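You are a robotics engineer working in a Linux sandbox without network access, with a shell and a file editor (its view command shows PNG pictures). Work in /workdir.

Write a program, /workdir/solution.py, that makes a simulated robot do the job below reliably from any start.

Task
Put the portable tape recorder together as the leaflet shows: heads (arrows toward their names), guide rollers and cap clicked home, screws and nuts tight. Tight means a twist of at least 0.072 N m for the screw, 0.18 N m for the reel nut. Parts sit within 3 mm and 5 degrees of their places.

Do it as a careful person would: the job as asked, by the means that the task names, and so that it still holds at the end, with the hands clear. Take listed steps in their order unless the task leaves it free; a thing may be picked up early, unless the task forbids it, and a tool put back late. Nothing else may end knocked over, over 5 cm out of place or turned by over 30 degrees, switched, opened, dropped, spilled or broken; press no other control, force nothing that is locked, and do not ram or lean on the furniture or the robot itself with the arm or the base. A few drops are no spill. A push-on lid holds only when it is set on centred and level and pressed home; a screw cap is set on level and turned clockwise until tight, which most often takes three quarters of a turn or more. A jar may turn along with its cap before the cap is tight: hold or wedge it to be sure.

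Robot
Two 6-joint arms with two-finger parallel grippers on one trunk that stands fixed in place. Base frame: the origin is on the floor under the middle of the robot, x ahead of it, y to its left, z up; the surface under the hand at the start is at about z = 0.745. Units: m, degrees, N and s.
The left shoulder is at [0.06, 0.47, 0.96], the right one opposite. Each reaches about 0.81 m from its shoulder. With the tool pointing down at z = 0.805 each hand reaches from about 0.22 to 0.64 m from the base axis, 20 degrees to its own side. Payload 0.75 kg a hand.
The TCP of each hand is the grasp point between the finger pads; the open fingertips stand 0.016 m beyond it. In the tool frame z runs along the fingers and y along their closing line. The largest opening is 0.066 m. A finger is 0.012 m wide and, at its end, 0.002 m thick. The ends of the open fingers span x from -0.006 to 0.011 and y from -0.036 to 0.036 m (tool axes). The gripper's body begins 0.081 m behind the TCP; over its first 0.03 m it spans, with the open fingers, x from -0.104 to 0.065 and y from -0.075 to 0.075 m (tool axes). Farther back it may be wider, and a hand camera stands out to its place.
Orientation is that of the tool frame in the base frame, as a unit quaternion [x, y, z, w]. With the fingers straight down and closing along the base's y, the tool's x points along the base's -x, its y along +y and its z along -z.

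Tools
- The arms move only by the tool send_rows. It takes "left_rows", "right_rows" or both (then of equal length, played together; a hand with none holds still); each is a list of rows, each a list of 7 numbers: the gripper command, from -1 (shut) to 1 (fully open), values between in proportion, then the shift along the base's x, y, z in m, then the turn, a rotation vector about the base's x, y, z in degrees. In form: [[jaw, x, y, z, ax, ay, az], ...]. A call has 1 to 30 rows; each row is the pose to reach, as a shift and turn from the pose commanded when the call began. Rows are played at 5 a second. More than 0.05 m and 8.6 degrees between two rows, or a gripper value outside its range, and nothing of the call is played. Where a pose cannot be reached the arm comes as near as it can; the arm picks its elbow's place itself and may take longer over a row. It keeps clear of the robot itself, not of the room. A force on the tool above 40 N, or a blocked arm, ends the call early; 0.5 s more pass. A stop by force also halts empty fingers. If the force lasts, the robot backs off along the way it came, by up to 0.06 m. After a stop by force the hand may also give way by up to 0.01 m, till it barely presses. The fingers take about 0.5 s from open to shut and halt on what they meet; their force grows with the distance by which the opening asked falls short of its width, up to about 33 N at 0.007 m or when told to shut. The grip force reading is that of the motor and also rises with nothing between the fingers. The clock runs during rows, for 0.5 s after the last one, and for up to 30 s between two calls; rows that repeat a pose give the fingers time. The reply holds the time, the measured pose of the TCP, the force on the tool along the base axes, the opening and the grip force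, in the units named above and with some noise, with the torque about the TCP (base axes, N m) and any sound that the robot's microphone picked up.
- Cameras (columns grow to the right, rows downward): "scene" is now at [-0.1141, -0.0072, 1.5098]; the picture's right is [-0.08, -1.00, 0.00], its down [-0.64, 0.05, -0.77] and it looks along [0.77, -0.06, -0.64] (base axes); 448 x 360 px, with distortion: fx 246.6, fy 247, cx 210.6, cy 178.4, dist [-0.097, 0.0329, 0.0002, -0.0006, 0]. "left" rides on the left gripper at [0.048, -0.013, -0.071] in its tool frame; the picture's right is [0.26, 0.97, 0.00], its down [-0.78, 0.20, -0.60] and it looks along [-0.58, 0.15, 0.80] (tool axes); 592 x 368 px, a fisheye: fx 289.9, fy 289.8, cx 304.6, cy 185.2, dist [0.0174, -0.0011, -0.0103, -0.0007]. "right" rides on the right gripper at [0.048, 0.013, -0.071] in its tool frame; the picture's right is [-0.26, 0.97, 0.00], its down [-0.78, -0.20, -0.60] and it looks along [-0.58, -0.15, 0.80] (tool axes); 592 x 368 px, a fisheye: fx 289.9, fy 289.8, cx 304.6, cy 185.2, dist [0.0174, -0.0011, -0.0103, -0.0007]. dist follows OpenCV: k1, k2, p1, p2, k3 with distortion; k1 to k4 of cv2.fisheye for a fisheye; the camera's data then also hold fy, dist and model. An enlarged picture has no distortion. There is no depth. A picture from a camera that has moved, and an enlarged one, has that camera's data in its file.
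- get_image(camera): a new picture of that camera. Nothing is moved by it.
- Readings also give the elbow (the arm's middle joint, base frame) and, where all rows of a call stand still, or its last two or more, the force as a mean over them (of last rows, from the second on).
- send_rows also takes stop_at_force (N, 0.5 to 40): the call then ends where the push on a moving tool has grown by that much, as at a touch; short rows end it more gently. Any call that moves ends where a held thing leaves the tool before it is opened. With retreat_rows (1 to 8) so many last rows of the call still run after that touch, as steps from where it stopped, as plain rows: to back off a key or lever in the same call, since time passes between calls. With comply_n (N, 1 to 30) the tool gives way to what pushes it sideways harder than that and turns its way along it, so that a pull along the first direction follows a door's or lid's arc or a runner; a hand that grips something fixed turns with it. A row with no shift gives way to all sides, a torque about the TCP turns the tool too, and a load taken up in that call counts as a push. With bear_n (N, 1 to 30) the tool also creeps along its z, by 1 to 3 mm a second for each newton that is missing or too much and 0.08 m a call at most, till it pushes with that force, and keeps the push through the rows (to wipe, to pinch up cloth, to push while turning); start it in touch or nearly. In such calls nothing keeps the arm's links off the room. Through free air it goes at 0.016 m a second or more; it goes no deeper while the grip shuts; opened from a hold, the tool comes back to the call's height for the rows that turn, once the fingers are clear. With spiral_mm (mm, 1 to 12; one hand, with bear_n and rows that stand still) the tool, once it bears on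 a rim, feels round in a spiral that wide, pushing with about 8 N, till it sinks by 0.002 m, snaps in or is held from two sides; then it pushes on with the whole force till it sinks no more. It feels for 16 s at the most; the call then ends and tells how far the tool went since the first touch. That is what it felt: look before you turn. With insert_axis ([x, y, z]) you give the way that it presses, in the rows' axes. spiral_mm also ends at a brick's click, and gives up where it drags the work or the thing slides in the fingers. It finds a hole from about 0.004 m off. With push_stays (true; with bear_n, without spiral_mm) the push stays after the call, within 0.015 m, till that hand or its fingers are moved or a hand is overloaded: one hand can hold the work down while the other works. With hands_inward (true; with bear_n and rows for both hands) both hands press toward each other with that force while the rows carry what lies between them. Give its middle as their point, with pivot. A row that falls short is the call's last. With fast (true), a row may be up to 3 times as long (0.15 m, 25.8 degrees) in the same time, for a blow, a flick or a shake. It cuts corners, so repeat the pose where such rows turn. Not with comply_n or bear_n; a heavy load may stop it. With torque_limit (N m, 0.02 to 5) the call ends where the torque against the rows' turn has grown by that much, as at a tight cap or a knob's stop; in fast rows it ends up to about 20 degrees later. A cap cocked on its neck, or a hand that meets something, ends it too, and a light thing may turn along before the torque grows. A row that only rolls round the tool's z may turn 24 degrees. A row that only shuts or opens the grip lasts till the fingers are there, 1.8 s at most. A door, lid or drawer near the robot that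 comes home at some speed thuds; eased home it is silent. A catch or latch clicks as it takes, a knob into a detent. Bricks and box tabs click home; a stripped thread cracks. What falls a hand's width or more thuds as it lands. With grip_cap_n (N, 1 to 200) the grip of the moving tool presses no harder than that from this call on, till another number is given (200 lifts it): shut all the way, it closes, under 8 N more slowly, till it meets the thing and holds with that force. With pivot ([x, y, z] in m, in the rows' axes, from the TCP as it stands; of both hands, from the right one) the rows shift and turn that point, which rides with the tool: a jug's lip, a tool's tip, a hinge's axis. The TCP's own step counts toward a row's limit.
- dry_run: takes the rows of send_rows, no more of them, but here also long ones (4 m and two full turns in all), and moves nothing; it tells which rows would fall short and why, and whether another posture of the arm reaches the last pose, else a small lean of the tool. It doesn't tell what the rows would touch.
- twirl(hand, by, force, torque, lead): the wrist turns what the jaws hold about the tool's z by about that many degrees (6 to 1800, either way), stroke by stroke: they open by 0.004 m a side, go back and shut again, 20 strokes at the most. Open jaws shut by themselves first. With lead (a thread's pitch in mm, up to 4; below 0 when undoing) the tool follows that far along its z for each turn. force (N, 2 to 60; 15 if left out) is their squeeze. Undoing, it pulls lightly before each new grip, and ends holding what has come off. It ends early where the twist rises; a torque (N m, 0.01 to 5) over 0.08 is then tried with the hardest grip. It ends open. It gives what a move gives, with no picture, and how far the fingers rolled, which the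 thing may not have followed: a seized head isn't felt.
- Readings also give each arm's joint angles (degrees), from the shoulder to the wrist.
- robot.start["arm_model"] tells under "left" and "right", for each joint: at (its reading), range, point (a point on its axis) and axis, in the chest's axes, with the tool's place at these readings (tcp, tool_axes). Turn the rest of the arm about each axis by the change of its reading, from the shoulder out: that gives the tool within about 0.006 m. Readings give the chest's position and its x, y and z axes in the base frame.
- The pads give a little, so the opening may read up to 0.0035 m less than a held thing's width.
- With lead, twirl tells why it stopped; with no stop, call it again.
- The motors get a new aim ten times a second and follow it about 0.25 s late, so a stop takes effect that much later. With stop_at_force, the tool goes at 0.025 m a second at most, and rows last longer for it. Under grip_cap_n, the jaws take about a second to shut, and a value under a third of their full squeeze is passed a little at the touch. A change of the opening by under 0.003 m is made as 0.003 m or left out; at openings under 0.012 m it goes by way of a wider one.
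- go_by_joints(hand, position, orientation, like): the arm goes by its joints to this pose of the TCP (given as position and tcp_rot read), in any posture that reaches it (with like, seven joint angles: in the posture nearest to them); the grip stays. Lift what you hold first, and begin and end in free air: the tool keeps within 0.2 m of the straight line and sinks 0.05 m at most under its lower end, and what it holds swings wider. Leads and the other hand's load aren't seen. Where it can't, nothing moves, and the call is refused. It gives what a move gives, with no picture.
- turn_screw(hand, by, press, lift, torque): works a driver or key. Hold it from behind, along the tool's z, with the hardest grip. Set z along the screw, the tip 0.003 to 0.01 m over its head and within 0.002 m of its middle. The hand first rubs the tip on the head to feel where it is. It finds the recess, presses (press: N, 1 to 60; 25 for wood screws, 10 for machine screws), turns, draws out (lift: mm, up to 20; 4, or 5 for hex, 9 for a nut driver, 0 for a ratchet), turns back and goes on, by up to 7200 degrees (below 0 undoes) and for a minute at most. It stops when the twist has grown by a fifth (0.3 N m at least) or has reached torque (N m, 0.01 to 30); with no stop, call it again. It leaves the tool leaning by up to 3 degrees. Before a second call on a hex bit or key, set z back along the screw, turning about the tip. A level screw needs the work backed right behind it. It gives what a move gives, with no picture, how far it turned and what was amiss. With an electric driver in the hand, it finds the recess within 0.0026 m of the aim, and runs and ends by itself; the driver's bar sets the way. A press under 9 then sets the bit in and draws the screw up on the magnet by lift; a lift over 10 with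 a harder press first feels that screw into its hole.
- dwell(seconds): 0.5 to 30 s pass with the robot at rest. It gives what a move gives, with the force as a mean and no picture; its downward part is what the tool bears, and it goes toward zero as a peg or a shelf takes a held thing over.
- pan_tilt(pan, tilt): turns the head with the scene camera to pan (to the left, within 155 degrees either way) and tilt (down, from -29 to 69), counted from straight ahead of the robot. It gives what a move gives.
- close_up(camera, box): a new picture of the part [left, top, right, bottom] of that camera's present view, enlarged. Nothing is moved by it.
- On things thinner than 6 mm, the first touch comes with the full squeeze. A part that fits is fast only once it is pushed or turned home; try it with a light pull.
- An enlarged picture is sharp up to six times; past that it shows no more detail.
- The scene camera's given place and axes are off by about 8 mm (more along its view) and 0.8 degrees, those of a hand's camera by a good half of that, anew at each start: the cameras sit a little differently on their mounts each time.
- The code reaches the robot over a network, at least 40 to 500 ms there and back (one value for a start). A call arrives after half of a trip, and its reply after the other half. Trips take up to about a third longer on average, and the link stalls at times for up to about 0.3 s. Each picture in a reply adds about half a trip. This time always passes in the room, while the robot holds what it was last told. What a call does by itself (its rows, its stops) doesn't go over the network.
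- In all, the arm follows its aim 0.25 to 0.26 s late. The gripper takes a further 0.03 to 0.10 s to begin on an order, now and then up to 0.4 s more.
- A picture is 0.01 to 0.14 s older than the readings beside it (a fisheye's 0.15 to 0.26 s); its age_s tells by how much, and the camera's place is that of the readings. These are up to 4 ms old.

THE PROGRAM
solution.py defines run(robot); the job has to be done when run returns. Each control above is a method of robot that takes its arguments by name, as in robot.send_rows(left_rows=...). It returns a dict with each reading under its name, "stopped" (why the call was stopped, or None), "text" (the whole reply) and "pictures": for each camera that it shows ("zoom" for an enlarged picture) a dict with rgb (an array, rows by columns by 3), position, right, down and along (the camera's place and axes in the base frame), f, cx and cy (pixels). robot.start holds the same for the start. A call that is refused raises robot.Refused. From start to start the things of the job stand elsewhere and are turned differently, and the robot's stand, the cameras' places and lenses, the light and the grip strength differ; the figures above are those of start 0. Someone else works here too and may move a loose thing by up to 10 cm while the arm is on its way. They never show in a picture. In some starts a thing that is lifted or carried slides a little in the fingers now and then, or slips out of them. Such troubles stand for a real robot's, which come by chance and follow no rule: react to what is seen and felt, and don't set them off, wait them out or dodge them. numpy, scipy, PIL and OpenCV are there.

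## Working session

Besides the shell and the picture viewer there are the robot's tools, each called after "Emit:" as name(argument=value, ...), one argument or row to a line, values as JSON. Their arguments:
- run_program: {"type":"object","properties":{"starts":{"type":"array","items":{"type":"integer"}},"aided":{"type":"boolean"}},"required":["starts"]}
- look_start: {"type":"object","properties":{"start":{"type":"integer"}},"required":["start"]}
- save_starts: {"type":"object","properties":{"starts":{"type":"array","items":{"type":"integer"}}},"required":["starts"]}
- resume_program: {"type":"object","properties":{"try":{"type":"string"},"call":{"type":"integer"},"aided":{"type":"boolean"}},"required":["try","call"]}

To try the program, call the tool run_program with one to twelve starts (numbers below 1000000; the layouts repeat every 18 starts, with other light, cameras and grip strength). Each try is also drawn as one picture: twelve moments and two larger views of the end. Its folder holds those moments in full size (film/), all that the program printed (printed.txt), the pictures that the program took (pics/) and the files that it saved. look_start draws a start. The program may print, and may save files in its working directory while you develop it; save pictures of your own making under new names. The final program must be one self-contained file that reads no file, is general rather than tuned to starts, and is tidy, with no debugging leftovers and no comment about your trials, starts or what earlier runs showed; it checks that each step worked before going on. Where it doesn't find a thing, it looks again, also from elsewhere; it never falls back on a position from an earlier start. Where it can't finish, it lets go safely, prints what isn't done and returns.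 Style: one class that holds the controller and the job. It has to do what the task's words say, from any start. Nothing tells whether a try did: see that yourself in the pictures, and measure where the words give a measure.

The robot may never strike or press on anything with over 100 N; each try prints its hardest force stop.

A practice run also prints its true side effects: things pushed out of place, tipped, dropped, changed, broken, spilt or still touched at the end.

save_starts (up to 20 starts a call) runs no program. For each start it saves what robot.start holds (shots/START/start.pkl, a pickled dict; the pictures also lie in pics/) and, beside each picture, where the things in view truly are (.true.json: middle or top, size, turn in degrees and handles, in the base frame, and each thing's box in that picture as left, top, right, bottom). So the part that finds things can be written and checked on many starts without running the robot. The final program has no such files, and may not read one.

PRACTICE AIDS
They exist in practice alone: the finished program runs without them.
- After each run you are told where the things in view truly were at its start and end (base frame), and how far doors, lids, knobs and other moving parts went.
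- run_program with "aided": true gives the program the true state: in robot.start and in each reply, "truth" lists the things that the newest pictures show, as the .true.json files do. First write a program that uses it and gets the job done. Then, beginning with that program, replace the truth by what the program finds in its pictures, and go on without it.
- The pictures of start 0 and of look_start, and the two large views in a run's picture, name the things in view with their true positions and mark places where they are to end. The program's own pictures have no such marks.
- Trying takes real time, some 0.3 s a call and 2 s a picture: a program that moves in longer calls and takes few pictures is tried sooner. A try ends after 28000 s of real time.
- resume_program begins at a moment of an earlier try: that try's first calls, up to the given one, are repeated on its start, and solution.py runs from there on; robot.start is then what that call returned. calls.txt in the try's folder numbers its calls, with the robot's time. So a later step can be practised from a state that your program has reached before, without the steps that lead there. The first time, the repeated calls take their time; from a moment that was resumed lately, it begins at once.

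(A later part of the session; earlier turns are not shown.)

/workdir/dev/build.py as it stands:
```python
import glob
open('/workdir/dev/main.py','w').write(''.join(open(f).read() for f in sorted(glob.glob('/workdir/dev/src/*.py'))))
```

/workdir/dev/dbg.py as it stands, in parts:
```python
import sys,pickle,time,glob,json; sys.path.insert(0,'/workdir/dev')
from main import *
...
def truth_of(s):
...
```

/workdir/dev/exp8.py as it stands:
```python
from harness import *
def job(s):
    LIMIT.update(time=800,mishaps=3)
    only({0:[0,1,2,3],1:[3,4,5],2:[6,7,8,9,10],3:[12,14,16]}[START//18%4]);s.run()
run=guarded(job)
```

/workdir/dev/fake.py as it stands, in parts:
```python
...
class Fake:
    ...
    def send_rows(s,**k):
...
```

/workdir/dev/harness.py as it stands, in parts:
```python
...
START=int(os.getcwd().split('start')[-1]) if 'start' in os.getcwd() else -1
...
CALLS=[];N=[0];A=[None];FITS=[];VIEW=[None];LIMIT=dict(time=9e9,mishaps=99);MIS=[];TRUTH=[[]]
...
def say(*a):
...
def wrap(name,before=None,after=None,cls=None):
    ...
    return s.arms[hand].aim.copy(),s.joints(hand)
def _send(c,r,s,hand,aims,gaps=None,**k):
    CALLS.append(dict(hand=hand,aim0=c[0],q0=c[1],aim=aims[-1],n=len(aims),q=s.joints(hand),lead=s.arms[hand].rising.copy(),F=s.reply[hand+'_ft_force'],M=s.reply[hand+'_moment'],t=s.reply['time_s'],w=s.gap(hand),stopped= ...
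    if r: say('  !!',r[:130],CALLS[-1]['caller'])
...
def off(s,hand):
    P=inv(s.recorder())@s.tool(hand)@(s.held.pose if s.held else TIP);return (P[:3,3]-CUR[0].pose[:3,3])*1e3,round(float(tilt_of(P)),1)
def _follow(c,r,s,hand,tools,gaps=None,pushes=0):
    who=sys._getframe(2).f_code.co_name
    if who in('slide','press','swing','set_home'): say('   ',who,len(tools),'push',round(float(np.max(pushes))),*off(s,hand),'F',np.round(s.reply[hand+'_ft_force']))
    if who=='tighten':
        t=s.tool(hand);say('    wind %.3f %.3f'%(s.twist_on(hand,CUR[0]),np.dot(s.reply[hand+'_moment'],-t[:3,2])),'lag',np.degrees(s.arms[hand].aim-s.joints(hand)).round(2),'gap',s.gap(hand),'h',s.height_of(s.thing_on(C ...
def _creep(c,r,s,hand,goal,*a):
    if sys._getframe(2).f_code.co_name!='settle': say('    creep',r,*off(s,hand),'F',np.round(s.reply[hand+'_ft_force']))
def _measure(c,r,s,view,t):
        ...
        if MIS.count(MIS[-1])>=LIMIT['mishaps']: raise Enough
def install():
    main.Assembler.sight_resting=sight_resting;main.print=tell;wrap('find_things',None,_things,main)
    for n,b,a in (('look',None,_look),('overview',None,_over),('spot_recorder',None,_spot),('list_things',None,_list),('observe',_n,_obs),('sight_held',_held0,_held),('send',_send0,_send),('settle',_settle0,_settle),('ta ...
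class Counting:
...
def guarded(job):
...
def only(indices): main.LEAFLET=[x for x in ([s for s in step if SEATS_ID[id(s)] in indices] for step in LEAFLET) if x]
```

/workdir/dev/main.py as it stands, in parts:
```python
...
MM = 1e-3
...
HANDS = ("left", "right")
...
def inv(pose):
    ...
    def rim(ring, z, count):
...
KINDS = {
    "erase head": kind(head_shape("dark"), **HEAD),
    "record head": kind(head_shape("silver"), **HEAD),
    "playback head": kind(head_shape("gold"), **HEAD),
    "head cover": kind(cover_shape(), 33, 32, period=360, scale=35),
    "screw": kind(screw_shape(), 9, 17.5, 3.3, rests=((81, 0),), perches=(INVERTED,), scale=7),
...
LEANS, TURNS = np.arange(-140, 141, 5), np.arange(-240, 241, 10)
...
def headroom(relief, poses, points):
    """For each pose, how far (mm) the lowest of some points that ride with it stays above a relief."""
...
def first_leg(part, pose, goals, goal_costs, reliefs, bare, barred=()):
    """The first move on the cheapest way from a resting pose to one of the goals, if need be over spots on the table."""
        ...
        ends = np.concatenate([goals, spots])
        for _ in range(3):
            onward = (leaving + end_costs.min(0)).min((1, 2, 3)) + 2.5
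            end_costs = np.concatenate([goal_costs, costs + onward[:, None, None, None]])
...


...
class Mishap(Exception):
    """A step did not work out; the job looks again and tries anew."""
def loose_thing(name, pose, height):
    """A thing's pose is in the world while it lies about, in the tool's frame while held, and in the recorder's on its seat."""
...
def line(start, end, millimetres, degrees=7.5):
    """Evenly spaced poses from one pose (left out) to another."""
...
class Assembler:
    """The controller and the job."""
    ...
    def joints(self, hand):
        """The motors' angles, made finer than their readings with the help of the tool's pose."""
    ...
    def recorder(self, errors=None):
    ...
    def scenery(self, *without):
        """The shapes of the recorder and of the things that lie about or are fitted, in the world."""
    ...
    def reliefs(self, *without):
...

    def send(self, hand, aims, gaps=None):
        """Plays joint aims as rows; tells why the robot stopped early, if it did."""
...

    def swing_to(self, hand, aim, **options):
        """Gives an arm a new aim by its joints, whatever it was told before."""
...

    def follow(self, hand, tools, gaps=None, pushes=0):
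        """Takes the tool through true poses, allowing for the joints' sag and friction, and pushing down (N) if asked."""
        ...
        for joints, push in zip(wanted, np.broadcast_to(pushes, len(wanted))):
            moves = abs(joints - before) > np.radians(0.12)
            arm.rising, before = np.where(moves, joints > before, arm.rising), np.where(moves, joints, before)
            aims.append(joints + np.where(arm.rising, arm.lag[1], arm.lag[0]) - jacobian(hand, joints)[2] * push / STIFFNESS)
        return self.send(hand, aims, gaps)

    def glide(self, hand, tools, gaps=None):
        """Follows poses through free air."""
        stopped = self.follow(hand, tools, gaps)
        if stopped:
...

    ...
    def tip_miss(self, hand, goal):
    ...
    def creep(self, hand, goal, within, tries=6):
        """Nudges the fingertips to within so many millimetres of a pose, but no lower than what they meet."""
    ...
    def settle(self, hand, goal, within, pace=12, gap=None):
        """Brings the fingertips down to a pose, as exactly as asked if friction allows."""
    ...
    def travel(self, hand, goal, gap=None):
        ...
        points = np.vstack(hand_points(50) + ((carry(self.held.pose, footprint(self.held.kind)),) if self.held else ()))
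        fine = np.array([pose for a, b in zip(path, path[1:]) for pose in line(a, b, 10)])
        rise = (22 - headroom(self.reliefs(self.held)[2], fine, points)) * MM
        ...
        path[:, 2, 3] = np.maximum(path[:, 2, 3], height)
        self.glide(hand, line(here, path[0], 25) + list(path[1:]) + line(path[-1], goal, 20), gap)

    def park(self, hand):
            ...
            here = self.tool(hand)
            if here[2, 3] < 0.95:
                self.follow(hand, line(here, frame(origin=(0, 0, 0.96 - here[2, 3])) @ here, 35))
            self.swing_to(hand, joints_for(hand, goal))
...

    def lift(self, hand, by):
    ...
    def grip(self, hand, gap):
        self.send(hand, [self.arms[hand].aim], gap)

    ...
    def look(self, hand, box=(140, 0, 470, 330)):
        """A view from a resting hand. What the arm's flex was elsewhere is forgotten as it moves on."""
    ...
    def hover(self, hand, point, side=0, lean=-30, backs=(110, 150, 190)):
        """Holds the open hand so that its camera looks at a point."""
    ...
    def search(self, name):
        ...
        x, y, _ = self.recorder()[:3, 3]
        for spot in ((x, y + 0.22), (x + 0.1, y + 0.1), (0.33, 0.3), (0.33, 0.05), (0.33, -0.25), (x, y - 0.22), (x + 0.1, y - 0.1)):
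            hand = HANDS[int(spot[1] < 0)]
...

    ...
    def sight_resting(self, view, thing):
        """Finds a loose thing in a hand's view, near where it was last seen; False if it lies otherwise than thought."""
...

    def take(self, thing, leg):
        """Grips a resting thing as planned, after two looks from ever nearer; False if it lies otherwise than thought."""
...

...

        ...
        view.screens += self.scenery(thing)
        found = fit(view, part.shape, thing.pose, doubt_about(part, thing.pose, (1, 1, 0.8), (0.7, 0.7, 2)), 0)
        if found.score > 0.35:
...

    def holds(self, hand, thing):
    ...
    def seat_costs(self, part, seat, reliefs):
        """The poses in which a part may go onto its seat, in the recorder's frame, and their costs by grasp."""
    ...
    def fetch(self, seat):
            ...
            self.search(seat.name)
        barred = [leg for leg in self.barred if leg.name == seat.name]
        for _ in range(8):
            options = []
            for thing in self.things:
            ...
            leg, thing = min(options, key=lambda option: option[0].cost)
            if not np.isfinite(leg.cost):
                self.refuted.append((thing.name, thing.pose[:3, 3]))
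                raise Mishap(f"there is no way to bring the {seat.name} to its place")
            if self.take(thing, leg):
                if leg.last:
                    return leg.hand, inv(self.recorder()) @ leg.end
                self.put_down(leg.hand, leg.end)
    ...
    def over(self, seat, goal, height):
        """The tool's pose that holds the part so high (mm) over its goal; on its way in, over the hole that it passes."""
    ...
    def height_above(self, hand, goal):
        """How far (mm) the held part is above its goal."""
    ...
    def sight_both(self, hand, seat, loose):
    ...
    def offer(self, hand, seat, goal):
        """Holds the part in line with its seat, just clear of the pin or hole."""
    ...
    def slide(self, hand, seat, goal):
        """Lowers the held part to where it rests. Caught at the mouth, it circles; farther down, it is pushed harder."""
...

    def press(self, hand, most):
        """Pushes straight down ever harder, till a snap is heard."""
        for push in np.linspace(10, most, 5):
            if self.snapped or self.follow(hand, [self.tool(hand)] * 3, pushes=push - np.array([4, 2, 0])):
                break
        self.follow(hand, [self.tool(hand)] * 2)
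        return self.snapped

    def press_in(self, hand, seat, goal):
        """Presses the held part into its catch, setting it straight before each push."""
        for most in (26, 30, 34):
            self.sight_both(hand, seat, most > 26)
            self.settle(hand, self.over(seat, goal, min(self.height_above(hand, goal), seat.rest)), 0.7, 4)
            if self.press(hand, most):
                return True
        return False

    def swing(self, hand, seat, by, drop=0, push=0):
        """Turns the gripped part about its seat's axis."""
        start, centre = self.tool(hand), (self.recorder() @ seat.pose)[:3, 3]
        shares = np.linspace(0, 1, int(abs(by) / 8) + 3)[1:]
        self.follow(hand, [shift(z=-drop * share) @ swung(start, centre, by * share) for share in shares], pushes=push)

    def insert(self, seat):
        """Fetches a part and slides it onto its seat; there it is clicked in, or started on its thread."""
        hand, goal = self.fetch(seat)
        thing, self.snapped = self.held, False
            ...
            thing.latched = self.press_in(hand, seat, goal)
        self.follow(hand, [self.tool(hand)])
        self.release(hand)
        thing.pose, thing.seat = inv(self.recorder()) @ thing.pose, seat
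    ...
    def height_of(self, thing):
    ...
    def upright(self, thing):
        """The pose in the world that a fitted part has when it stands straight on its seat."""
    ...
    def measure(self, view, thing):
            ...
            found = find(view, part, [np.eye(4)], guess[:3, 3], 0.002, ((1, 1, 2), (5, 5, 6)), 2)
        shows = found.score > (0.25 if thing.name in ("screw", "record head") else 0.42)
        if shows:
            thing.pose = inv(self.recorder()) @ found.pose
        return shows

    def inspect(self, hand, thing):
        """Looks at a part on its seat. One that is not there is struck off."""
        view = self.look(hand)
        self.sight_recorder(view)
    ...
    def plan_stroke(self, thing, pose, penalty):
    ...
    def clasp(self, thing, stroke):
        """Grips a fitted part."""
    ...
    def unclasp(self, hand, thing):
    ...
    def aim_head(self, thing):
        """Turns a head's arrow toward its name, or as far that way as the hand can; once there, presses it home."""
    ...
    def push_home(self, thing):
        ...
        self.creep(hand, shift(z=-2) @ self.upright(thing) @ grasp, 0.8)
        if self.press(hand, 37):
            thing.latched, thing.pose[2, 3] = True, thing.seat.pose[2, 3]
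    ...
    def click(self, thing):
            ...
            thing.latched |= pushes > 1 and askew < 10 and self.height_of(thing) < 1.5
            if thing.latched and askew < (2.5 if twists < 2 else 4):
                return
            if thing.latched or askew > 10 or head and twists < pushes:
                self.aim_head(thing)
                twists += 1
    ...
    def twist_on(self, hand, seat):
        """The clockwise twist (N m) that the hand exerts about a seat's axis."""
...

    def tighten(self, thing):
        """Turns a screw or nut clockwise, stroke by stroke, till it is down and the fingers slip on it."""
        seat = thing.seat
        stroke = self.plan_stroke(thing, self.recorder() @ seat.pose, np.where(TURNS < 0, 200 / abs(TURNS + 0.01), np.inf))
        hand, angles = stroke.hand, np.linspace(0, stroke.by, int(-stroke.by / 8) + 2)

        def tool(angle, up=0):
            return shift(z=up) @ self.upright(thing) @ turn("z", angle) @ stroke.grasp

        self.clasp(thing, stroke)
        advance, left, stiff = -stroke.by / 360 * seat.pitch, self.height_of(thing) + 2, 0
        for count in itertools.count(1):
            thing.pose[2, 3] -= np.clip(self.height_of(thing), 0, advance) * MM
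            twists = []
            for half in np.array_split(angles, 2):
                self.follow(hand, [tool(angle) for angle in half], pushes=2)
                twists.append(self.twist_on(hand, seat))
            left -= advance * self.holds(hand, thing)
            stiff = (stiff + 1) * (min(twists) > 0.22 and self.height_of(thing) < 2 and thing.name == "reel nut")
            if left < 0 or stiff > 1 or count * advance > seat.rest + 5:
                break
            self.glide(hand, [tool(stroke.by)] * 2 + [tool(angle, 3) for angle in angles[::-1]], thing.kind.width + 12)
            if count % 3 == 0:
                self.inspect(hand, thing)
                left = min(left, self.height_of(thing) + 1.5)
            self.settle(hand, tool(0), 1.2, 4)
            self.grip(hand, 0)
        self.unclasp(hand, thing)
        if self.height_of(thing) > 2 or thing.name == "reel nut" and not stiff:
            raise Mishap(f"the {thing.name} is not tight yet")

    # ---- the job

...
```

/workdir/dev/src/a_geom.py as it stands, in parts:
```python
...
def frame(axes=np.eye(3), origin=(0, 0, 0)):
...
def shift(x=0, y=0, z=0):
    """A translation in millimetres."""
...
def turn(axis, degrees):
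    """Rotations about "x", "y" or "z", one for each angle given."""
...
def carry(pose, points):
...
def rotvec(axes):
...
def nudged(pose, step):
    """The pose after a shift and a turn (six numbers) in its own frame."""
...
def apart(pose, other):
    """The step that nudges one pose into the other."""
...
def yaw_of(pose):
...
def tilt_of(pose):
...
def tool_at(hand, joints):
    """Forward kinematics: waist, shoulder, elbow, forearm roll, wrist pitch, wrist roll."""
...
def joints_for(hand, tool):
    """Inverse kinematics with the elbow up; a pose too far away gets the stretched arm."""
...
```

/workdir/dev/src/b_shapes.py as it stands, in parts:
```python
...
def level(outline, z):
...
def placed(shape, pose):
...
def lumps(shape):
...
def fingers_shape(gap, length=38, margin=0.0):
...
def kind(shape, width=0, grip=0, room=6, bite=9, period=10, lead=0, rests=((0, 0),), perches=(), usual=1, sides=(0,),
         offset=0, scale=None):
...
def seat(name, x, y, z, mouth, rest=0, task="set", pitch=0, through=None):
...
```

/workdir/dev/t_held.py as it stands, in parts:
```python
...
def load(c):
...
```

View /tmp/m.png

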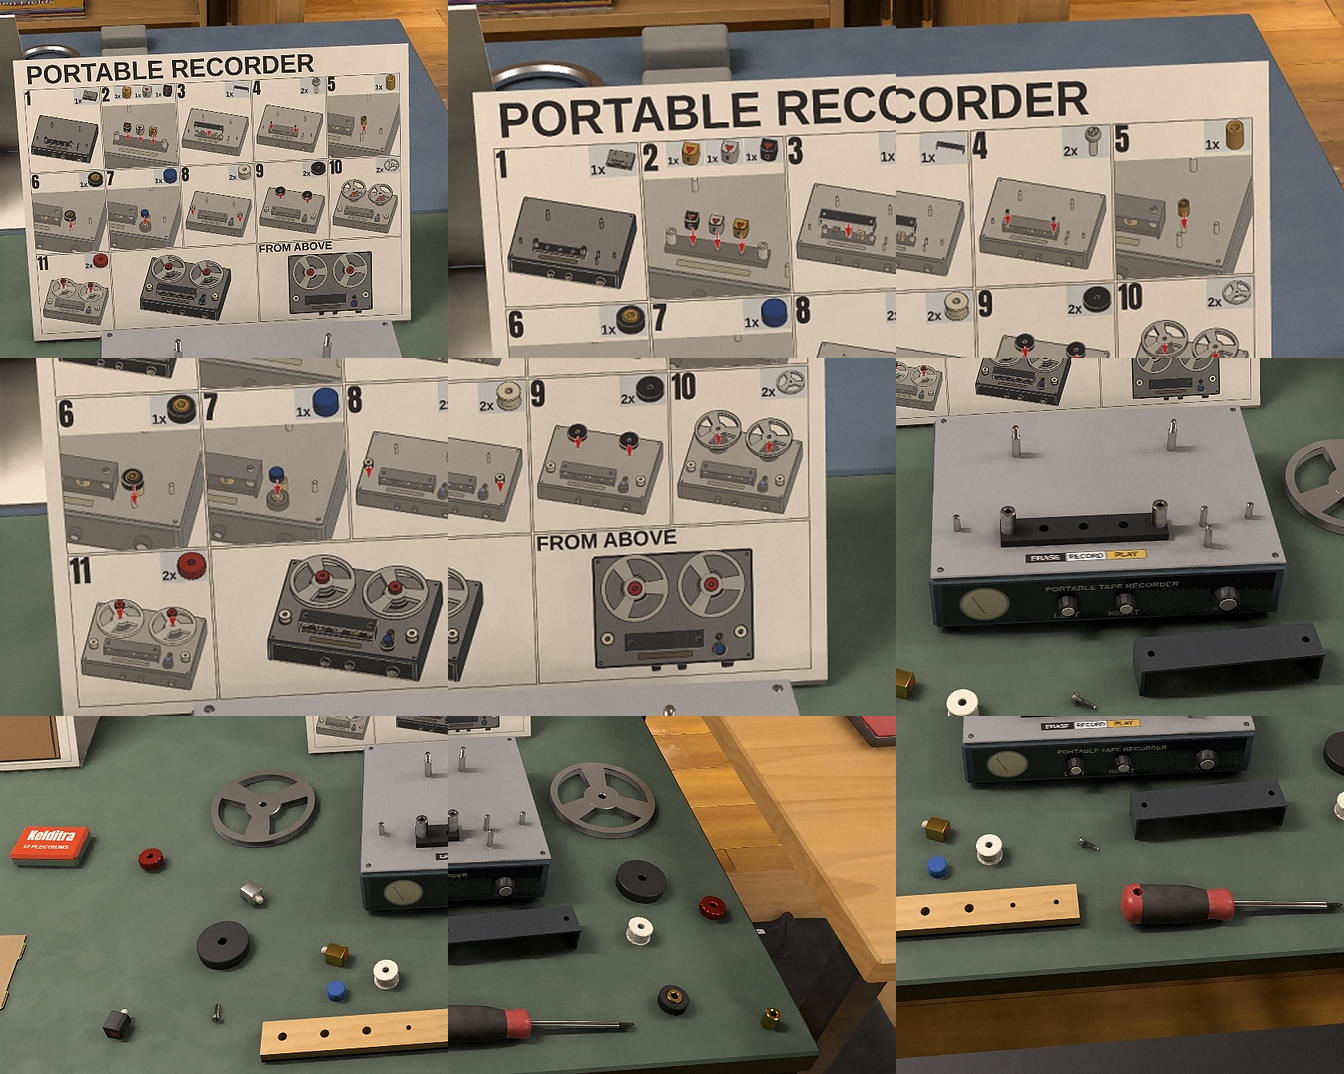

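```bash
cd /workdir/dev; cat > /tmp/ed1.py <<'EOF'
import sys;sys.path.insert(0,'/workdir/dev')
from sub import *
# --- moving
cut('e_robot','    def send(self','    def swing_to','''    def send(self, hand, aims, gap=None, fast=False):
        """Plays joint aims as rows, after setting the fingers if asked; tells why the robot stopped early, if it did."""
        arm = self.arms[hand]
        ends = tool_at(hand, np.array([arm.aim, *aims]))
        steps = [pose for start, end in zip(ends, ends[1:]) for pose in line(start, end, 48, 25 if fast else 8.4)]
        if gap is not None:
            steps, arm.jaw = [ends[0]] + steps, float(np.clip(gap / 33 - 1, -1, 1))
        for first in range(0, len(steps), 30):
            poses, base = np.array(steps[first:first + 30]), tool_at(hand, arm.aim)
            turns = np.degrees(rotvec(poses[:, :3, :3] @ base[:3, :3].T))
            rows = np.c_[np.full(len(poses), arm.jaw), poses[:, :3, 3] - base[:3, 3], turns].round(7)
            self.reply = self.robot.send_rows(**{hand + "_rows": rows.tolist()}, fast=fast)
            arm.aim, arm.parked = joints_for(hand, poses[-1]), False
            self.snapped |= "snap" in self.reply["text"]
            stopped = self.reply["stopped"]
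            if stopped or "out of reach" in self.reply["text"]:
                self.swing_to(hand, self.joints(hand) + arm.lag.mean(0), like=list(self.reply[hand + "_joint angles"]))
            if stopped:
                return stopped
        return None

''')
sub('e_robot','def follow(self, hand, tools, gaps=None, pushes=0):','def follow(self, hand, tools, gap=None, pushes=0, fast=False):')
sub('e_robot','moves = abs(joints - before) > np.radians(0.12)','moves = (abs(joints - before) > np.radians(0.12)) & (push < 6)')
sub('e_robot','return self.send(hand, aims, gaps)','return self.send(hand, aims, gap, fast)')
sub('e_robot','def glide(self, hand, tools, gaps=None):','def glide(self, hand, tools, gap=None, fast=False):')
sub('e_robot','stopped = self.follow(hand, tools, gaps)','stopped = self.follow(hand, tools, gap, fast=fast)')
sub('e_robot','self.send(hand, [self.arms[hand].aim], gap)','self.send(hand, [], gap)')
cut('e_robot','        fine = np.array([pose for a, b','        self.glide(hand, line(here, path[0], 25)','''        fine = np.array([line(a, b, np.inf, np.inf, 5) for a, b in zip(path, path[1:])])
        rise = (22 - headroom(self.reliefs(self.held)[2], fine.reshape(-1, 4, 4), points)).reshape(count, -1) * MM
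        needed = np.where(rise > 0, fine[..., 2, 3] + rise, 0).max(1)
        rows_away = abs(np.arange(count + 1)[:, None] - np.arange(count) - 0.5)
        path[:, 2, 3] = np.maximum(path[:, 2, 3], (needed - 0.025 * np.maximum(rows_away - 2.5, 0)).max(1))
''')
sub('e_robot','fine = np.array([line(a, b, np.inf, np.inf, 5) for a, b in zip(path, path[1:])])','fine = np.array([[nudged(a, share * apart(a, b)) for share in np.linspace(0, 1, 6)] for a, b in zip(path, path[1:])])')
sub('e_robot','''            if here[2, 3] < 0.95:
                self.follow(hand, line(here, frame(origin=(0, 0, 0.96 - here[2, 3])) @ here, 35))''','''            if here[2, 3] < 0.98:
                self.follow(hand, line(here, frame(origin=(0, 0, 1 - here[2, 3])) @ here, 40))''')
sub('e_robot','(1, 1, 0.8), (0.7, 0.7, 2)), 0)','(1, 1, 0.8), (0.5, 0.5, 1.5)), 0)')
# --- the cover
sub('e_robot','''    def take(self, thing, leg):''','''    def sight_cover(self, thing):
        """Looks at the cover from beside it, to tell its open side from its closed one."""
        for spot in sorted(carry(thing.pose, [(0, side * 0.08, 0) for side in (-1, 1)]), key=lambda spot: spot[0]):
            hand = HANDS[int(spot[1] < 0)]
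            with suppress(Mishap):
                self.hover(hand, spot, backs=(130, 170))
                view = self.look(hand, (110, 0, 500, 368))
                pose = closed_side(view, thing.pose) if self.sight_resting(view, thing) else None
                if pose is not None:
                    thing.pose = pose
                    return
        raise Mishap("the cover's sides do not show")

    def take(self, thing, leg):''')
sub('e_robot','''        barred = [leg for leg in self.barred''','''        if seat.name == "head cover":
            self.sight_cover(next(thing for thing in self.things if thing.name == seat.name))
        barred = [leg for leg in self.barred''')
# --- pressing
cut('f_job','    def press(self','    def swing(self','''    def press(self, hand, most):
        """Pushes straight down ever harder, till a snap is heard."""
        aim = self.tool(hand)
        for push in np.linspace(10, most, 5):
            if self.snapped or self.follow(hand, [aim] * 3, pushes=push - np.array([4, 2, 0])):
                break
            aim[2, 3] = self.tool(hand)[2, 3]
        self.follow(hand, [self.tool(hand)] * 2)
        return self.snapped

    def press_in(self, hand, seat, goal):
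        """Presses the held part into its catch, setting it straight before each push; False if it stands on the rim."""
        for most in (26, 30, 34):
            self.sight_both(hand, seat, most > 26)
            if most > 26 and self.height_above(hand, goal) > seat.clear - 2:
                return False
            self.settle(hand, self.over(seat, goal, min(self.height_above(hand, goal), seat.rest)), 0.7, 4)
            self.held.latched = self.press(hand, most)
            if self.held.latched:
                break
        if self.held.latched and self.held.kind.period == 360:
            self.sight_both(hand, seat, True)
            self.follow(hand, [self.over(seat, goal, self.height_above(hand, goal))] * 4, pushes=(4, 4, 8, 12))
        return True

''')
cut('f_job','''        for _ in range(3):
            self.offer(hand, seat, goal)''','''        self.follow(hand, [self.tool(hand)])
        self.release''','''        clicks = seat.task == "click" and (thing.kind.period < 360 or abs(yaw_of(goal)) < 15)
        for _ in range(3):
            self.offer(hand, seat, goal)
            if self.slide(hand, seat, goal) and (not clicks or self.press_in(hand, seat, goal)):
                break
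            self.lift(hand, seat.clear + 5 - self.height_above(hand, goal))
        else:
            raise Mishap(f"the {seat.name} does not go onto its place")
        if seat.task == "screw":
            self.swing(hand, seat, -50, 1, 4)
''')
sub('f_job','''        shows = found.score > (0.25 if thing.name in ("screw", "record head") else 0.42)
        if shows:
            thing.pose = inv(self.recorder()) @ found.pose
''','''        pose = inv(self.recorder()) @ found.pose
        shows = (found.score > (0.25 if thing.name == "screw" or thing.latched else 0.42)
                 and np.linalg.norm((pose - thing.seat.pose)[:2, 3]) < 4 * MM and tilt_of(pose) < 14)
        if shows:
            thing.pose = pose
''')
sub('f_job','        if self.press(hand, 37):','        if self.press(hand, 22 if thing.latched else 37):')
cut('f_job','''            if thing.latched and askew < (2.5''','''                self.aim_head(thing)''','''            aimed = askew < (2.5 if twists < 2 else 4)
            if thing.latched and aimed and (pushes or head * tilt_of(thing.pose) < 1.5):
                return
            if not aimed if thing.latched else askew > 10 or head and twists < pushes:
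''')
# --- tightening
cut('f_job','    def tighten(self','    # ---- the job','''    def tighten(self, thing):
        """Turns a screw or nut clockwise, stroke by stroke, till it is down and the fingers slip on it. If the twist never
        tells so, it has been turned on well past the length of its thread."""
        seat, (lowest, slip) = thing.seat, (0.9, 0.15) if thing.name == "screw" else (0, 0.26)
        stroke = self.plan_stroke(thing, self.recorder() @ seat.pose, np.where(TURNS < 0, 200 / abs(TURNS + 0.01), np.inf))
        hand, angles = stroke.hand, np.linspace(0, stroke.by, 2 * int(-stroke.by / 16) + 3)

        def tool(angle, up=0):
            return shift(z=up + max(lowest - self.height_of(thing), 0)) @ self.upright(thing) @ turn("z", angle) @ stroke.grasp

        self.clasp(thing, stroke)
        advance, left, stiff = -stroke.by / 360 * seat.pitch, seat.rest + 2, 0
        for count in itertools.count(1):
            left = min(left, self.height_of(thing) + 2.5)
            thing.pose[2, 3] -= np.clip(self.height_of(thing), 0, advance) * MM
            self.follow(hand, [tool(angle) for angle in angles[1:]], 0, pushes=2)
            if self.holds(hand, thing):
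                left, stiff = left - advance, (stiff + 1) * (self.twist_on(hand, seat) > slip and self.height_of(thing) < 1.5)
            if left < 0 or stiff > 2 or count * advance > seat.rest + 5:
                break
            self.glide(hand, [tool(angle, 3) for angle in (*angles[::-2], 0)] + [tool(0)], thing.kind.width + 12, fast=True)
            if count % 4 == 0:
                self.inspect(hand, thing)
            self.creep(hand, tool(0), 1, 2)
        self.unclasp(hand, thing)
        if self.height_of(thing) > 2 or not stiff and (left > 0 or thing.name == "reel nut"):
            raise Mishap(f"the {thing.name} is not tight yet")

''')
build()
EOF
python3 /tmp/ed1.py; grep -n "gaps" src/*.py; python3 - <<'EOF'
import sys;sys.path.insert(0,'/workdir/dev')
from dbg import *
for s in range(18):
    T=[t for t in truth_of(s) if t['name'] in KINDS];m=min(T,key=lambda t:t['centre'][0]);c=[t for t in T if t['name']=='head cover'];r=[t for t in truth_of(s) if 'tape' in t['name']]
    print(s,m['name'],np.round(m['centre'],3),'cover',c and (np.round(c[0]['centre'],2),c[0]['yaw']),'rec',r and (np.round(r[0]['centre'][:2],2),r[0]['yaw']))
EOF
```

```text
src/c_vision.py:117:    gaps = np.stack([np.where(abreast & (side * ahead > 0), ahead, side * 1e3) for side in (-1, 1)])
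src/c_vision.py:118:    index = abs(gaps).argmin(2)
src/c_vision.py:119:    return index, np.take_along_axis(gaps, index[..., None], 2)[..., 0], np.sign(alike[np.arange(len(spots)), index])
0 capstan sleeve [ 0.31 -0.44  0.76] cover (array([ 0.43, -0.2 ,  0.76]), -88.0) rec (array([ 0.58, -0.11]), -91.0)
1 capstan sleeve [ 0.32 -0.3   0.76] cover (array([ 0.41, -0.23,  0.76]), 168.0) rec (array([0.55, 0.01]), -87.0)
2 screw [0.27 0.23 0.75] cover (array([ 0.36, -0.17,  0.76]), -92.0) rec (array([ 0.51, -0.05]), -90.0)
3 playback head [0.27 0.2  0.75] cover (array([ 0.35, -0.14,  0.76]), -88.0) rec (array([ 0.54, -0.06]), -81.0)
4 record head [ 0.35 -0.06  0.75] cover (array([ 0.45, -0.21,  0.76]), -88.0) rec (array([ 0.64, -0.07]), 75.0)
5 roller cap [ 0.24 -0.04  0.75] cover (array([ 0.36, -0.01,  0.76]), -89.0) rec (array([0.52, 0.05]), -90.0)
6 capstan sleeve [0.3  0.04 0.76] cover (array([ 0.39, -0.11,  0.76]), -94.0) rec (array([ 0.59, -0.04]), -92.0)
7 playback head [0.29 0.23 0.75] cover (array([ 0.36, -0.05,  0.76]), -87.0) rec (array([ 0.51, -0.05]), -90.0)
8 screw [0.3  0.32 0.75] cover (array([ 0.37, -0.05,  0.76]), 95.0) rec (array([0.54, 0.02]), -90.0)
9 screw [ 0.24 -0.11  0.75] cover (array([ 0.38, -0.12,  0.76]), 98.0) rec (array([ 0.56, -0.05]), -86.0)
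10 erase head [0.34 0.04 0.75] cover (array([0.49, 0.08, 0.76]), -95.0) rec (array([0.66, 0.1 ]), -94.0)
11 record head [0.28 0.3  0.75] cover (array([0.35, 0.02, 0.76]), 84.0) rec (array([ 0.51, -0.  ]), -91.0)
12 erase head [0.3  0.15 0.75] cover (array([ 0.4 , -0.12,  0.76]), -83.0) rec (array([ 0.58, -0.03]), -77.0)
13 pinch roller [ 0.23 -0.35  0.75] cover (array([ 0.36, -0.08,  0.76]), -96.0) rec (array([0.52, 0.02]), -93.0)
14 capstan sleeve [ 0.31 -0.25  0.76] cover (array([0.42, 0.01, 0.76]), -88.0) rec (array([0.58, 0.07]), -93.0)
15 capstan sleeve [ 0.25 -0.1   0.76] cover (array([0.35, 0.11, 0.76]), 102.0) rec (array([0.53, 0.07]), -91.0)
16 roller cap [0.26 0.24 0.75] cover (array([ 0.35, -0.16,  0.76]), -100.0) rec (array([ 0.51, -0.07]), -90.0)
17 roller cap [0.24 0.14 0.75] cover (array([ 0.36, -0.1 ,  0.76]), -88.0) rec (array([ 0.53, -0.01]), -93.0)
```

```bash
cd /workdir/dev; python3 - <<'EOF'
from sub import *
sub('e_robot','for spot in ((x, y + 0.22), (x + 0.1, y + 0.1), (0.33, 0.3), (0.33, 0.05), (0.33, -0.25), (x, y - 0.22), (x + 0.1, y - 0.1)):',
 'beside = [(x + ahead, y + side * aside) for side in (1, -1) for ahead, aside in ((0, 0.24), (0.16, 0.12))]\n        for spot in beside[:2] + [(0.29, aside) for aside in (0.35, 0.17, 0, -0.17, -0.35)] + beside[2:]:')
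sub('f_job','''            if not aimed if thing.latched else askew > 10 or head and twists < pushes:
''','''            if (not aimed) if thing.latched else (askew > 10 or head and twists < pushes):
''')
H='/workdir/dev/harness.py'
sub(H,'def _send(c,r,s,hand,aims,gaps=None,**k):\n    CALLS.append(dict(hand=hand,aim0=c[0],q0=c[1],aim=aims[-1],','def _send(c,r,s,hand,aims,*a,**k):\n    CALLS.append(dict(hand=hand,aim0=c[0],q0=c[1],aim=aims[-1] if len(aims) else c[0],')
sub(H,'def _follow(c,r,s,hand,tools,gaps=None,pushes=0):','def _follow(c,r,s,hand,tools,gap=None,pushes=0,fast=False):')
sub(H,"if who in('slide','press','swing','set_home')","if who in('slide','press','press_in','swing','set_home')")
sub(H,"def _creep(c,r,s,hand,goal,*a):\n    if sys._getframe(2).f_code.co_name!='settle': say('    creep',r,*off(s,hand),'F',np.round(s.reply[hand+'_ft_force']))",
 "def _creep0(s,hand,goal,*a): return len(CALLS),s.tip_miss(hand,goal).round(1)\ndef _creep(c,r,s,hand,goal,*a):\n    if sys._getframe(2).f_code.co_name!='settle': say('    creep',r,len(CALLS)-c[0],*c[1],'|',*off(s,hand),'F',np.round(s.reply[hand+'_ft_force']))")
sub(H,"('creep',None,_creep)","('creep',_creep0,_creep)")
sub(H,"def install():\n","def _side(c,r,view,pose): say('  SIDE',r is not None and round(yaw_of(r)),'was',round(yaw_of(pose)),'truth',[x['yaw'] for x in TRUTH[0] if x['name']=='head cover'])\ndef install():\n    wrap('closed_side',None,_side,main)\n")
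build()
EOF
cat > t_plan.py <<'EOF'
from t_surv import *
class Stop(Exception): pass
def assembler(tag):
    v=head_view(tag);found=pickle.load(open(f'/tmp/hv/r_{tag}.pkl','rb'))['found']
    for n,p,m in found:
        v.stuff&=~silhouette(v,placed(lumps(THINGS[n].shape),p),11 if THINGS[n].radius>.025 else 5)
    s=main.Assembler.__new__(main.Assembler);s.surveyed=v.R;s.errors=np.zeros(36);s.floor,s.bare=floor_of(v,v.table);s.things=[loose_thing(n,p,TABLE) for n,p,m in found];s.held=None;s.view=v
    return s
if __name__=='__main__':
  k,n=map(int,sys.argv[1:3])
  for tag in (sys.argv[3:] or TAGS)[k::n]:
    s=assembler(tag);out=[];t0=time.process_time()
    for seat in SEATS:
        if seat.name=='head cover':
            th=next(t for t in s.things if t.name==seat.name)
            for spot in sorted(carry(th.pose,[(0,side*.08,0) for side in(-1,1)]),key=lambda p:p[0]):
                hand=HANDS[int(spot[1]<0)];G=[];s.travel=lambda h,g,gap:G.append(g)
                try: s.hover(hand,spot,backs=(130,170))
                except Mishap: out.append('nohover');continue
                sg=1 if hand=='right' else -1
                cam=G[0]@frame(np.array([[-.26*sg,.97,0],[-.78,-.2*sg,-.6],[-.58,-.15*sg,.8]]).T,(.048,.013*sg,-.071));e=carry(inv(th.pose),cam[:3,3])
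                hem=carry(th.pose,level(np.c_[np.linspace(-60,60,40),np.full(40,16.5*np.sign(e[1]))],0));p=carry(inv(cam),hem);px=p[:,:2]/p[:,2:]*290+(304,185)
                ok=~hidden(hem,cam[:3,3],placed(fingers_shape(66,75,1),G[0])+s.scenery(th))&(px>(120,10)).all(1)&(px<(490,358)).all(1)
                out.append('(%.2f,%d)'%((abs(e[1])-.0165)/e[2],ok.sum()))
        opts=[]
        for th in s.things:
            if th.name==seat.name and not th.seat:
                rel=s.reliefs(th);goals,costs=s.seat_costs(th.kind,seat,rel);opts.append((first_leg(th.kind,th.pose,s.recorder()@goals,costs,rel,s.bare),th))
        if not opts: out.append('MISSING');continue
        leg,th=min(opts,key=lambda o:o[0].cost);out.append('%.0f%s'%(leg.cost,'' if leg.last else '*'));th.seat=seat;th.pose=seat.pose.copy()
    print(tag,v.s if (v:=s.view) else 0,'%.0fs'%(time.process_time()-t0),*out,flush=True)
EOF
(python3 t_plan.py 0 2 > /tmp/p0.txt 2>&1 & python3 t_plan.py 1 2 > /tmp/p1.txt 2>&1; wait); cat /tmp/p0.txt /tmp/p1.txt | sort -k2 -n
```

```text
a00 0 7s 4* 4* 3 (0.31,40) (0.18,40) 1 1 4* 0 0 0 1 0 3 3* 2 5* 3 3*
b00 0 7s 4* 4* 3 (0.31,40) (0.18,40) 1 1 4* 0 0 0 1 0 3 3* 2 5* 3 3*
a01 1 7s 2 5* 4* (0.33,40) (0.15,30) 1 1 3* 0 0 1 0 0 1 1 0 1 1 4*
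a02 2 8s 5* 4* 5* (0.28,40) (0.19,40) 0 4* 4* inf 0 2 0 0 1 0 1 0 1 0
b02 2 8s 5* 4* 5* (0.28,40) (0.19,40) 0 4* 4* 0 0 2 0 0 1 0 1 0 1 0
a03 3 7s 4* 4* 5* (0.29,40) (0.19,40) 0 2 4 0 0 3* 0 0 1 0 1 0 2 1
b03 3 7s 4* 4* 5* (0.29,40) (0.19,40) 0 2 4 0 0 3* 0 0 1 0 1 0 2 1
a04 4 8s 14* 22 inf (0.31,40) (0.17,40) inf 2 inf inf inf inf 0 inf 0 2 0 inf 0 2
a05 5 7s 6* 1 5* (0.27,39) (0.27,39) 0 2 4* 0 0 0 0 0 0 1 0 1 0 1
b05 5 7s 4 1 5* (0.27,39) (0.27,39) 0 2 4* 0 0 0 0 0 0 1 0 1 0 1
a06 6 7s 9* 5* 4* (0.28,40) (0.20,40) 1 2 2 0 0 3* 0 0 3 1 2 1 3 1
a07 7 5s 3 4* 4* (0.28,40) (0.20,40) 1 2 2 0 0 0 0 0 1 0 1 0 1 0
a08 8 7s 5* 8* 9* (0.28,40) (0.20,40) 3* 1 1 0 0 1 0 0 0 1 0 1 1 1
a09 9 8s 4* 4* 4* (0.30,40) (0.19,40) 1 1 2 0 0 0 0 0 2 1 1 0 2 1
b14 14 8s 10* 10* 7* (0.22,24) (0.32,40) 1 1 4* 1 0 1 0 0 1 2 0 2 1 3
b19 19 8s 5* 5* 4* (0.33,40) (0.15,30) 1 1 3* 0 0 1 0 0 1 1 0 1 1 4*
b24 24 7s 8* 5* 4* (0.28,40) (0.20,40) 1 2 2 0 0 3* 0 0 3 1 2 1 3 1
b29 29 8s 6* 6* 5* (0.22,25) (0.25,40) 1 1 1 0 0 1 0 0 0 0 0 0 1 3*
b43 43 6s 3 4* 4* (0.28,40) (0.20,40) 1 2 4* 0 0 0 0 0 1 0 1 0 1 0
b48 48 7s 6* 2 4* (0.30,40) (0.19,40) 1 2 6* 0 0 0 0 0 1 1 1 1 2 2
b62 62 7s 5* 8* 5 (0.28,40) (0.20,40) 3* 1 1 0 0 1 0 0 0 1 0 1 1 1
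b67 67 7s 2 2 4* (0.27,35) (0.21,40) 3* 2 4* 0 1 0 0 0 0 1 0 1 1 1
```

```bash
cd /workdir/dev; cat fake.py | head -60; cat tf.py; python3 - <<'EOF'
from t_plan import *
s=assembler('a02');print([(t.name,(t.pose[:3,3]*1e3).round(),round(tilt_of(t.pose))) for t in s.things if t.name in('capstan sleeve','playback head','block','screwdriver')]);print([(t['name'],t['centre']) for t in truth_of(2) if t['name'] in('capstan sleeve','playback head')])
s2=assembler('b02')
cv2.imwrite('/tmp/m.png',np.hstack([np.uint8(np.dstack([(x.reliefs()[0]-TABLE).clip(0,.08)*3000,(x.floor>TABLE+MM)*128,x.bare*90]))[::-2,::-2] for x in (s,s2)]))
EOF
```

```text
"""a kinematic stand-in for the robot: catches coding errors only"""
import os,sys
sys.path.insert(0,'/workdir/dev')
from dbg import *
class Fake:
    def __init__(s,n):
        s.n=n;s.start=pickle.load(open(f'/workdir/shots/{n%18}/start.pkl','rb'));s.r=dict(s.start,stopped=None,text='')
        s.p={h:frame(Rotation.from_quat(s.r[h+'_tcp_rot']).as_matrix(),s.r[h+'_position']) for h in HANDS}
    def set(s,h,p):
        s.p[h]=p;q=joints_for(h,p);p=tool_at(h,q);q=np.degrees(q);m=-1 if h=='left' else 1
        s.r=dict(s.r);s.r.update({h+'_position':p[:3,3],h+'_tcp_rot':Rotation.from_matrix(p[:3,:3]).as_quat(),h+'_joint angles':[m*q[0],q[1],0,q[2],m*q[3],q[4],m*q[5]]});return s.r
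    def go_by_joints(s,hand,position,orientation,like=None): return s.set(hand,frame(Rotation.from_quat(orientation).as_matrix(),position))
    def send_rows(s,**k):
        for h in HANDS:
            if h+'_rows' in k:
                R=np.array([[0]*7]+k[h+'_rows']);assert len(R)<=31
                assert np.linalg.norm(np.diff(R[:,1:4],axis=0),axis=1).max()<=.05
                Q=Rotation.from_rotvec(R[:,4:],degrees=True);assert np.degrees((Q[1:]*Q[:-1].inv()).magnitude()).max()<=8.6
                s.set(h,frame(Q[-1].as_matrix()@s.p[h][:3,:3],s.p[h][:3,3]+R[-1,1:4]));s.r["text"]="snap";s.r[h+'_width']=(R[-1,0]+1)*.033 if R[-1,0]>-1 else s.width();s.r[h+'_moment']=[0,0,.3];s.r[h+'_ft_force']=[0,0,0];s.r['time_s']+=.2*(len(R)-1)+.7
        return s.r
    def pan_tilt(s,pan,tilt): s.L=pickle.load(open(f'/workdir/runs/009_start{s.n%18}/log.pkl','rb'));s.k=0;return s.r
    def get_image(s,camera): return dict(pictures=dict(scene=s.L[0]['pic']))
    def close_up(s,camera,box):
        if camera=='scene': s.k+=1;T=[l['pic'] for l in s.L if l['tag']=='tile'];print(box,end='');return dict(pictures=dict(zoom=T[s.k%len(T)]))
        return dict(pictures=dict(zoom=dict(rgb=np.random.randint(60,70,(592,592,3)).astype(np.uint8),f=442,cx=296,cy=350)))
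import sys,os;sys.path.insert(0,'/workdir/dev')
from fake import *
import harness,importlib
exp=importlib.import_module(sys.argv[1])
real=harness._fit
harness._fit=lambda v,s,g,c,k=4: SimpleNamespace(pose=g,score=.9,information=np.eye(6)*1e6,points=100) if hasattr(v,'hand') or v.size[0]==592 else real(v,s,g,c,k)
rf=main.find
def find(v,t,rests,p,*a):
    if not hasattr(v,'hand'): return rf(v,t,rests,p,*a)
    rf(v,t,rests[:1],p,*a);s=harness.A[0];th=min(s.things,key=lambda x:np.linalg.norm(s.pose_of(x)[:2,3]-p[:2]));r=main.fit(v,t.shape,s.pose_of(th),None);r.colour=.8;return r
main.find=find
main.Assembler.holds=lambda s,h,t: True
f=Fake(harness.START);f.width=lambda:.018
exp.run(f)
[('block', array([292.,  85., 745.]), 0), ('screwdriver', array([ 286., -147.,  761.]), 0), ('playback head', array([359., -15., 754.]), 90), ('capstan sleeve', array([ 605., -375.,  752.]), 90)]
[('playback head', [0.363, -0.02, 0.754])]
```

```bash
cd /workdir/dev; python3 - <<'EOF'
from sub import *
cut('e_robot','    def sight_cover(self','    def take(self','''    def visit(self, thing, spot):
        """A hand's view from above a spot on the table, in which a loose thing is found anew."""
        hand = HANDS[int(spot[1] < 0)]
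        self.hover(hand, spot, backs=(130, 170))
        view = self.look(hand, (110, 0, 500, 368))
        self.sight_resting(view, thing)
        return view

    def sight_cover(self, thing):
        """Looks at the cover from beside it, to tell its open side from its closed one."""
        for spot in sorted(carry(thing.pose, [(0, side * 0.08, 0) for side in (-1, 1)]), key=lambda spot: spot[0]):
            pose = closed_side(self.visit(thing, spot), thing.pose)
            if pose is not None:
                thing.pose = pose
                return
        raise Mishap("the cover's sides do not show")

''')
cut('e_robot','        for _ in range(8):\n            options','            options = []','        for attempt in range(8):\n')
cut('e_robot','            if not np.isfinite(leg.cost):\n                self.refuted','                if leg.last:','''            if not np.isfinite(leg.cost):
                if attempt > 1:
                    raise Mishap(f"there is no way to bring the {seat.name} to its place")
                self.visit(thing, thing.pose[:3, 3])
            elif self.take(thing, leg):
''')
sub('/workdir/dev/fake.py','.magnitude()).max()<=8.6','.magnitude()).max()<=(25.8 if k.get("fast") else 8.6)')
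open('exp8.py','w').write('''from harness import *
def job(s):
    LIMIT.update(time=600,mishaps=3)
    only({0:[0,1,2,3],1:[3,5],2:[6,7,8,9,10],3:[11,13,15]}[START//18%4]);s.run()
run=guarded(job)
''')
build()
EOF
sed -i 's/^main.Assembler.holds=/main.closed_side=lambda v,p:p\nmain.Assembler.holds=/' tf.py; cd /tmp/fake/start3 && timeout 550 python3 /workdir/dev/tf.py full >/dev/null; grep -E "=====|MISHAP|CRASH|END|Error" log.txt | cut -c1-150 | tail -42 | awk '{printf "%s | ", $0}' | tr -s ' '
```

```text
 51 ===== erase head 0 insert | 147 ===== erase head 0 finish | 147 ===== record head 1 insert | 203 ===== record head 1 finish | 203 ===== playback head 2 insert | 293 ===== playback head 2 finish | 293 ===== head cover 3 insert | 348 ===== head cover 3 finish | 348 ===== screw 4 insert | 416 ===== screw 5 insert | 503 ===== screw 4 finish | 520 ===== screw 5 finish | 547 ===== capstan sleeve 6 insert | 581 ===== capstan sleeve 6 finish | 581 ===== pinch roller 7 insert | 627 ===== pinch roller 7 finish | 627 ===== roller cap 8 insert | 700 ===== roller cap 8 finish | 700 ===== guide roller 9 insert | 767 ===== guide roller 9 finish | 767 ===== guide roller 10 insert | 822 ===== guide roller 10 finish | 822 ===== reel table 11 insert | 863 ===== reel table 11 finish | 863 ===== reel table 12 insert | 934 ===== reel table 12 finish | 934 ===== empty reel 13 insert | 973 ===== empty reel 13 finish | 973 ===== empty reel 14 insert | 1029 ===== empty reel 14 finish | 1029 ===== reel nut 15 insert | 1082 ===== reel nut 16 insert | 1127 ===== reel nut 15 finish | 1166 ===== reel nut 16 finish | 1223 END 17 done; mishaps 0 cpu 75.93 MB 253 | 
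```

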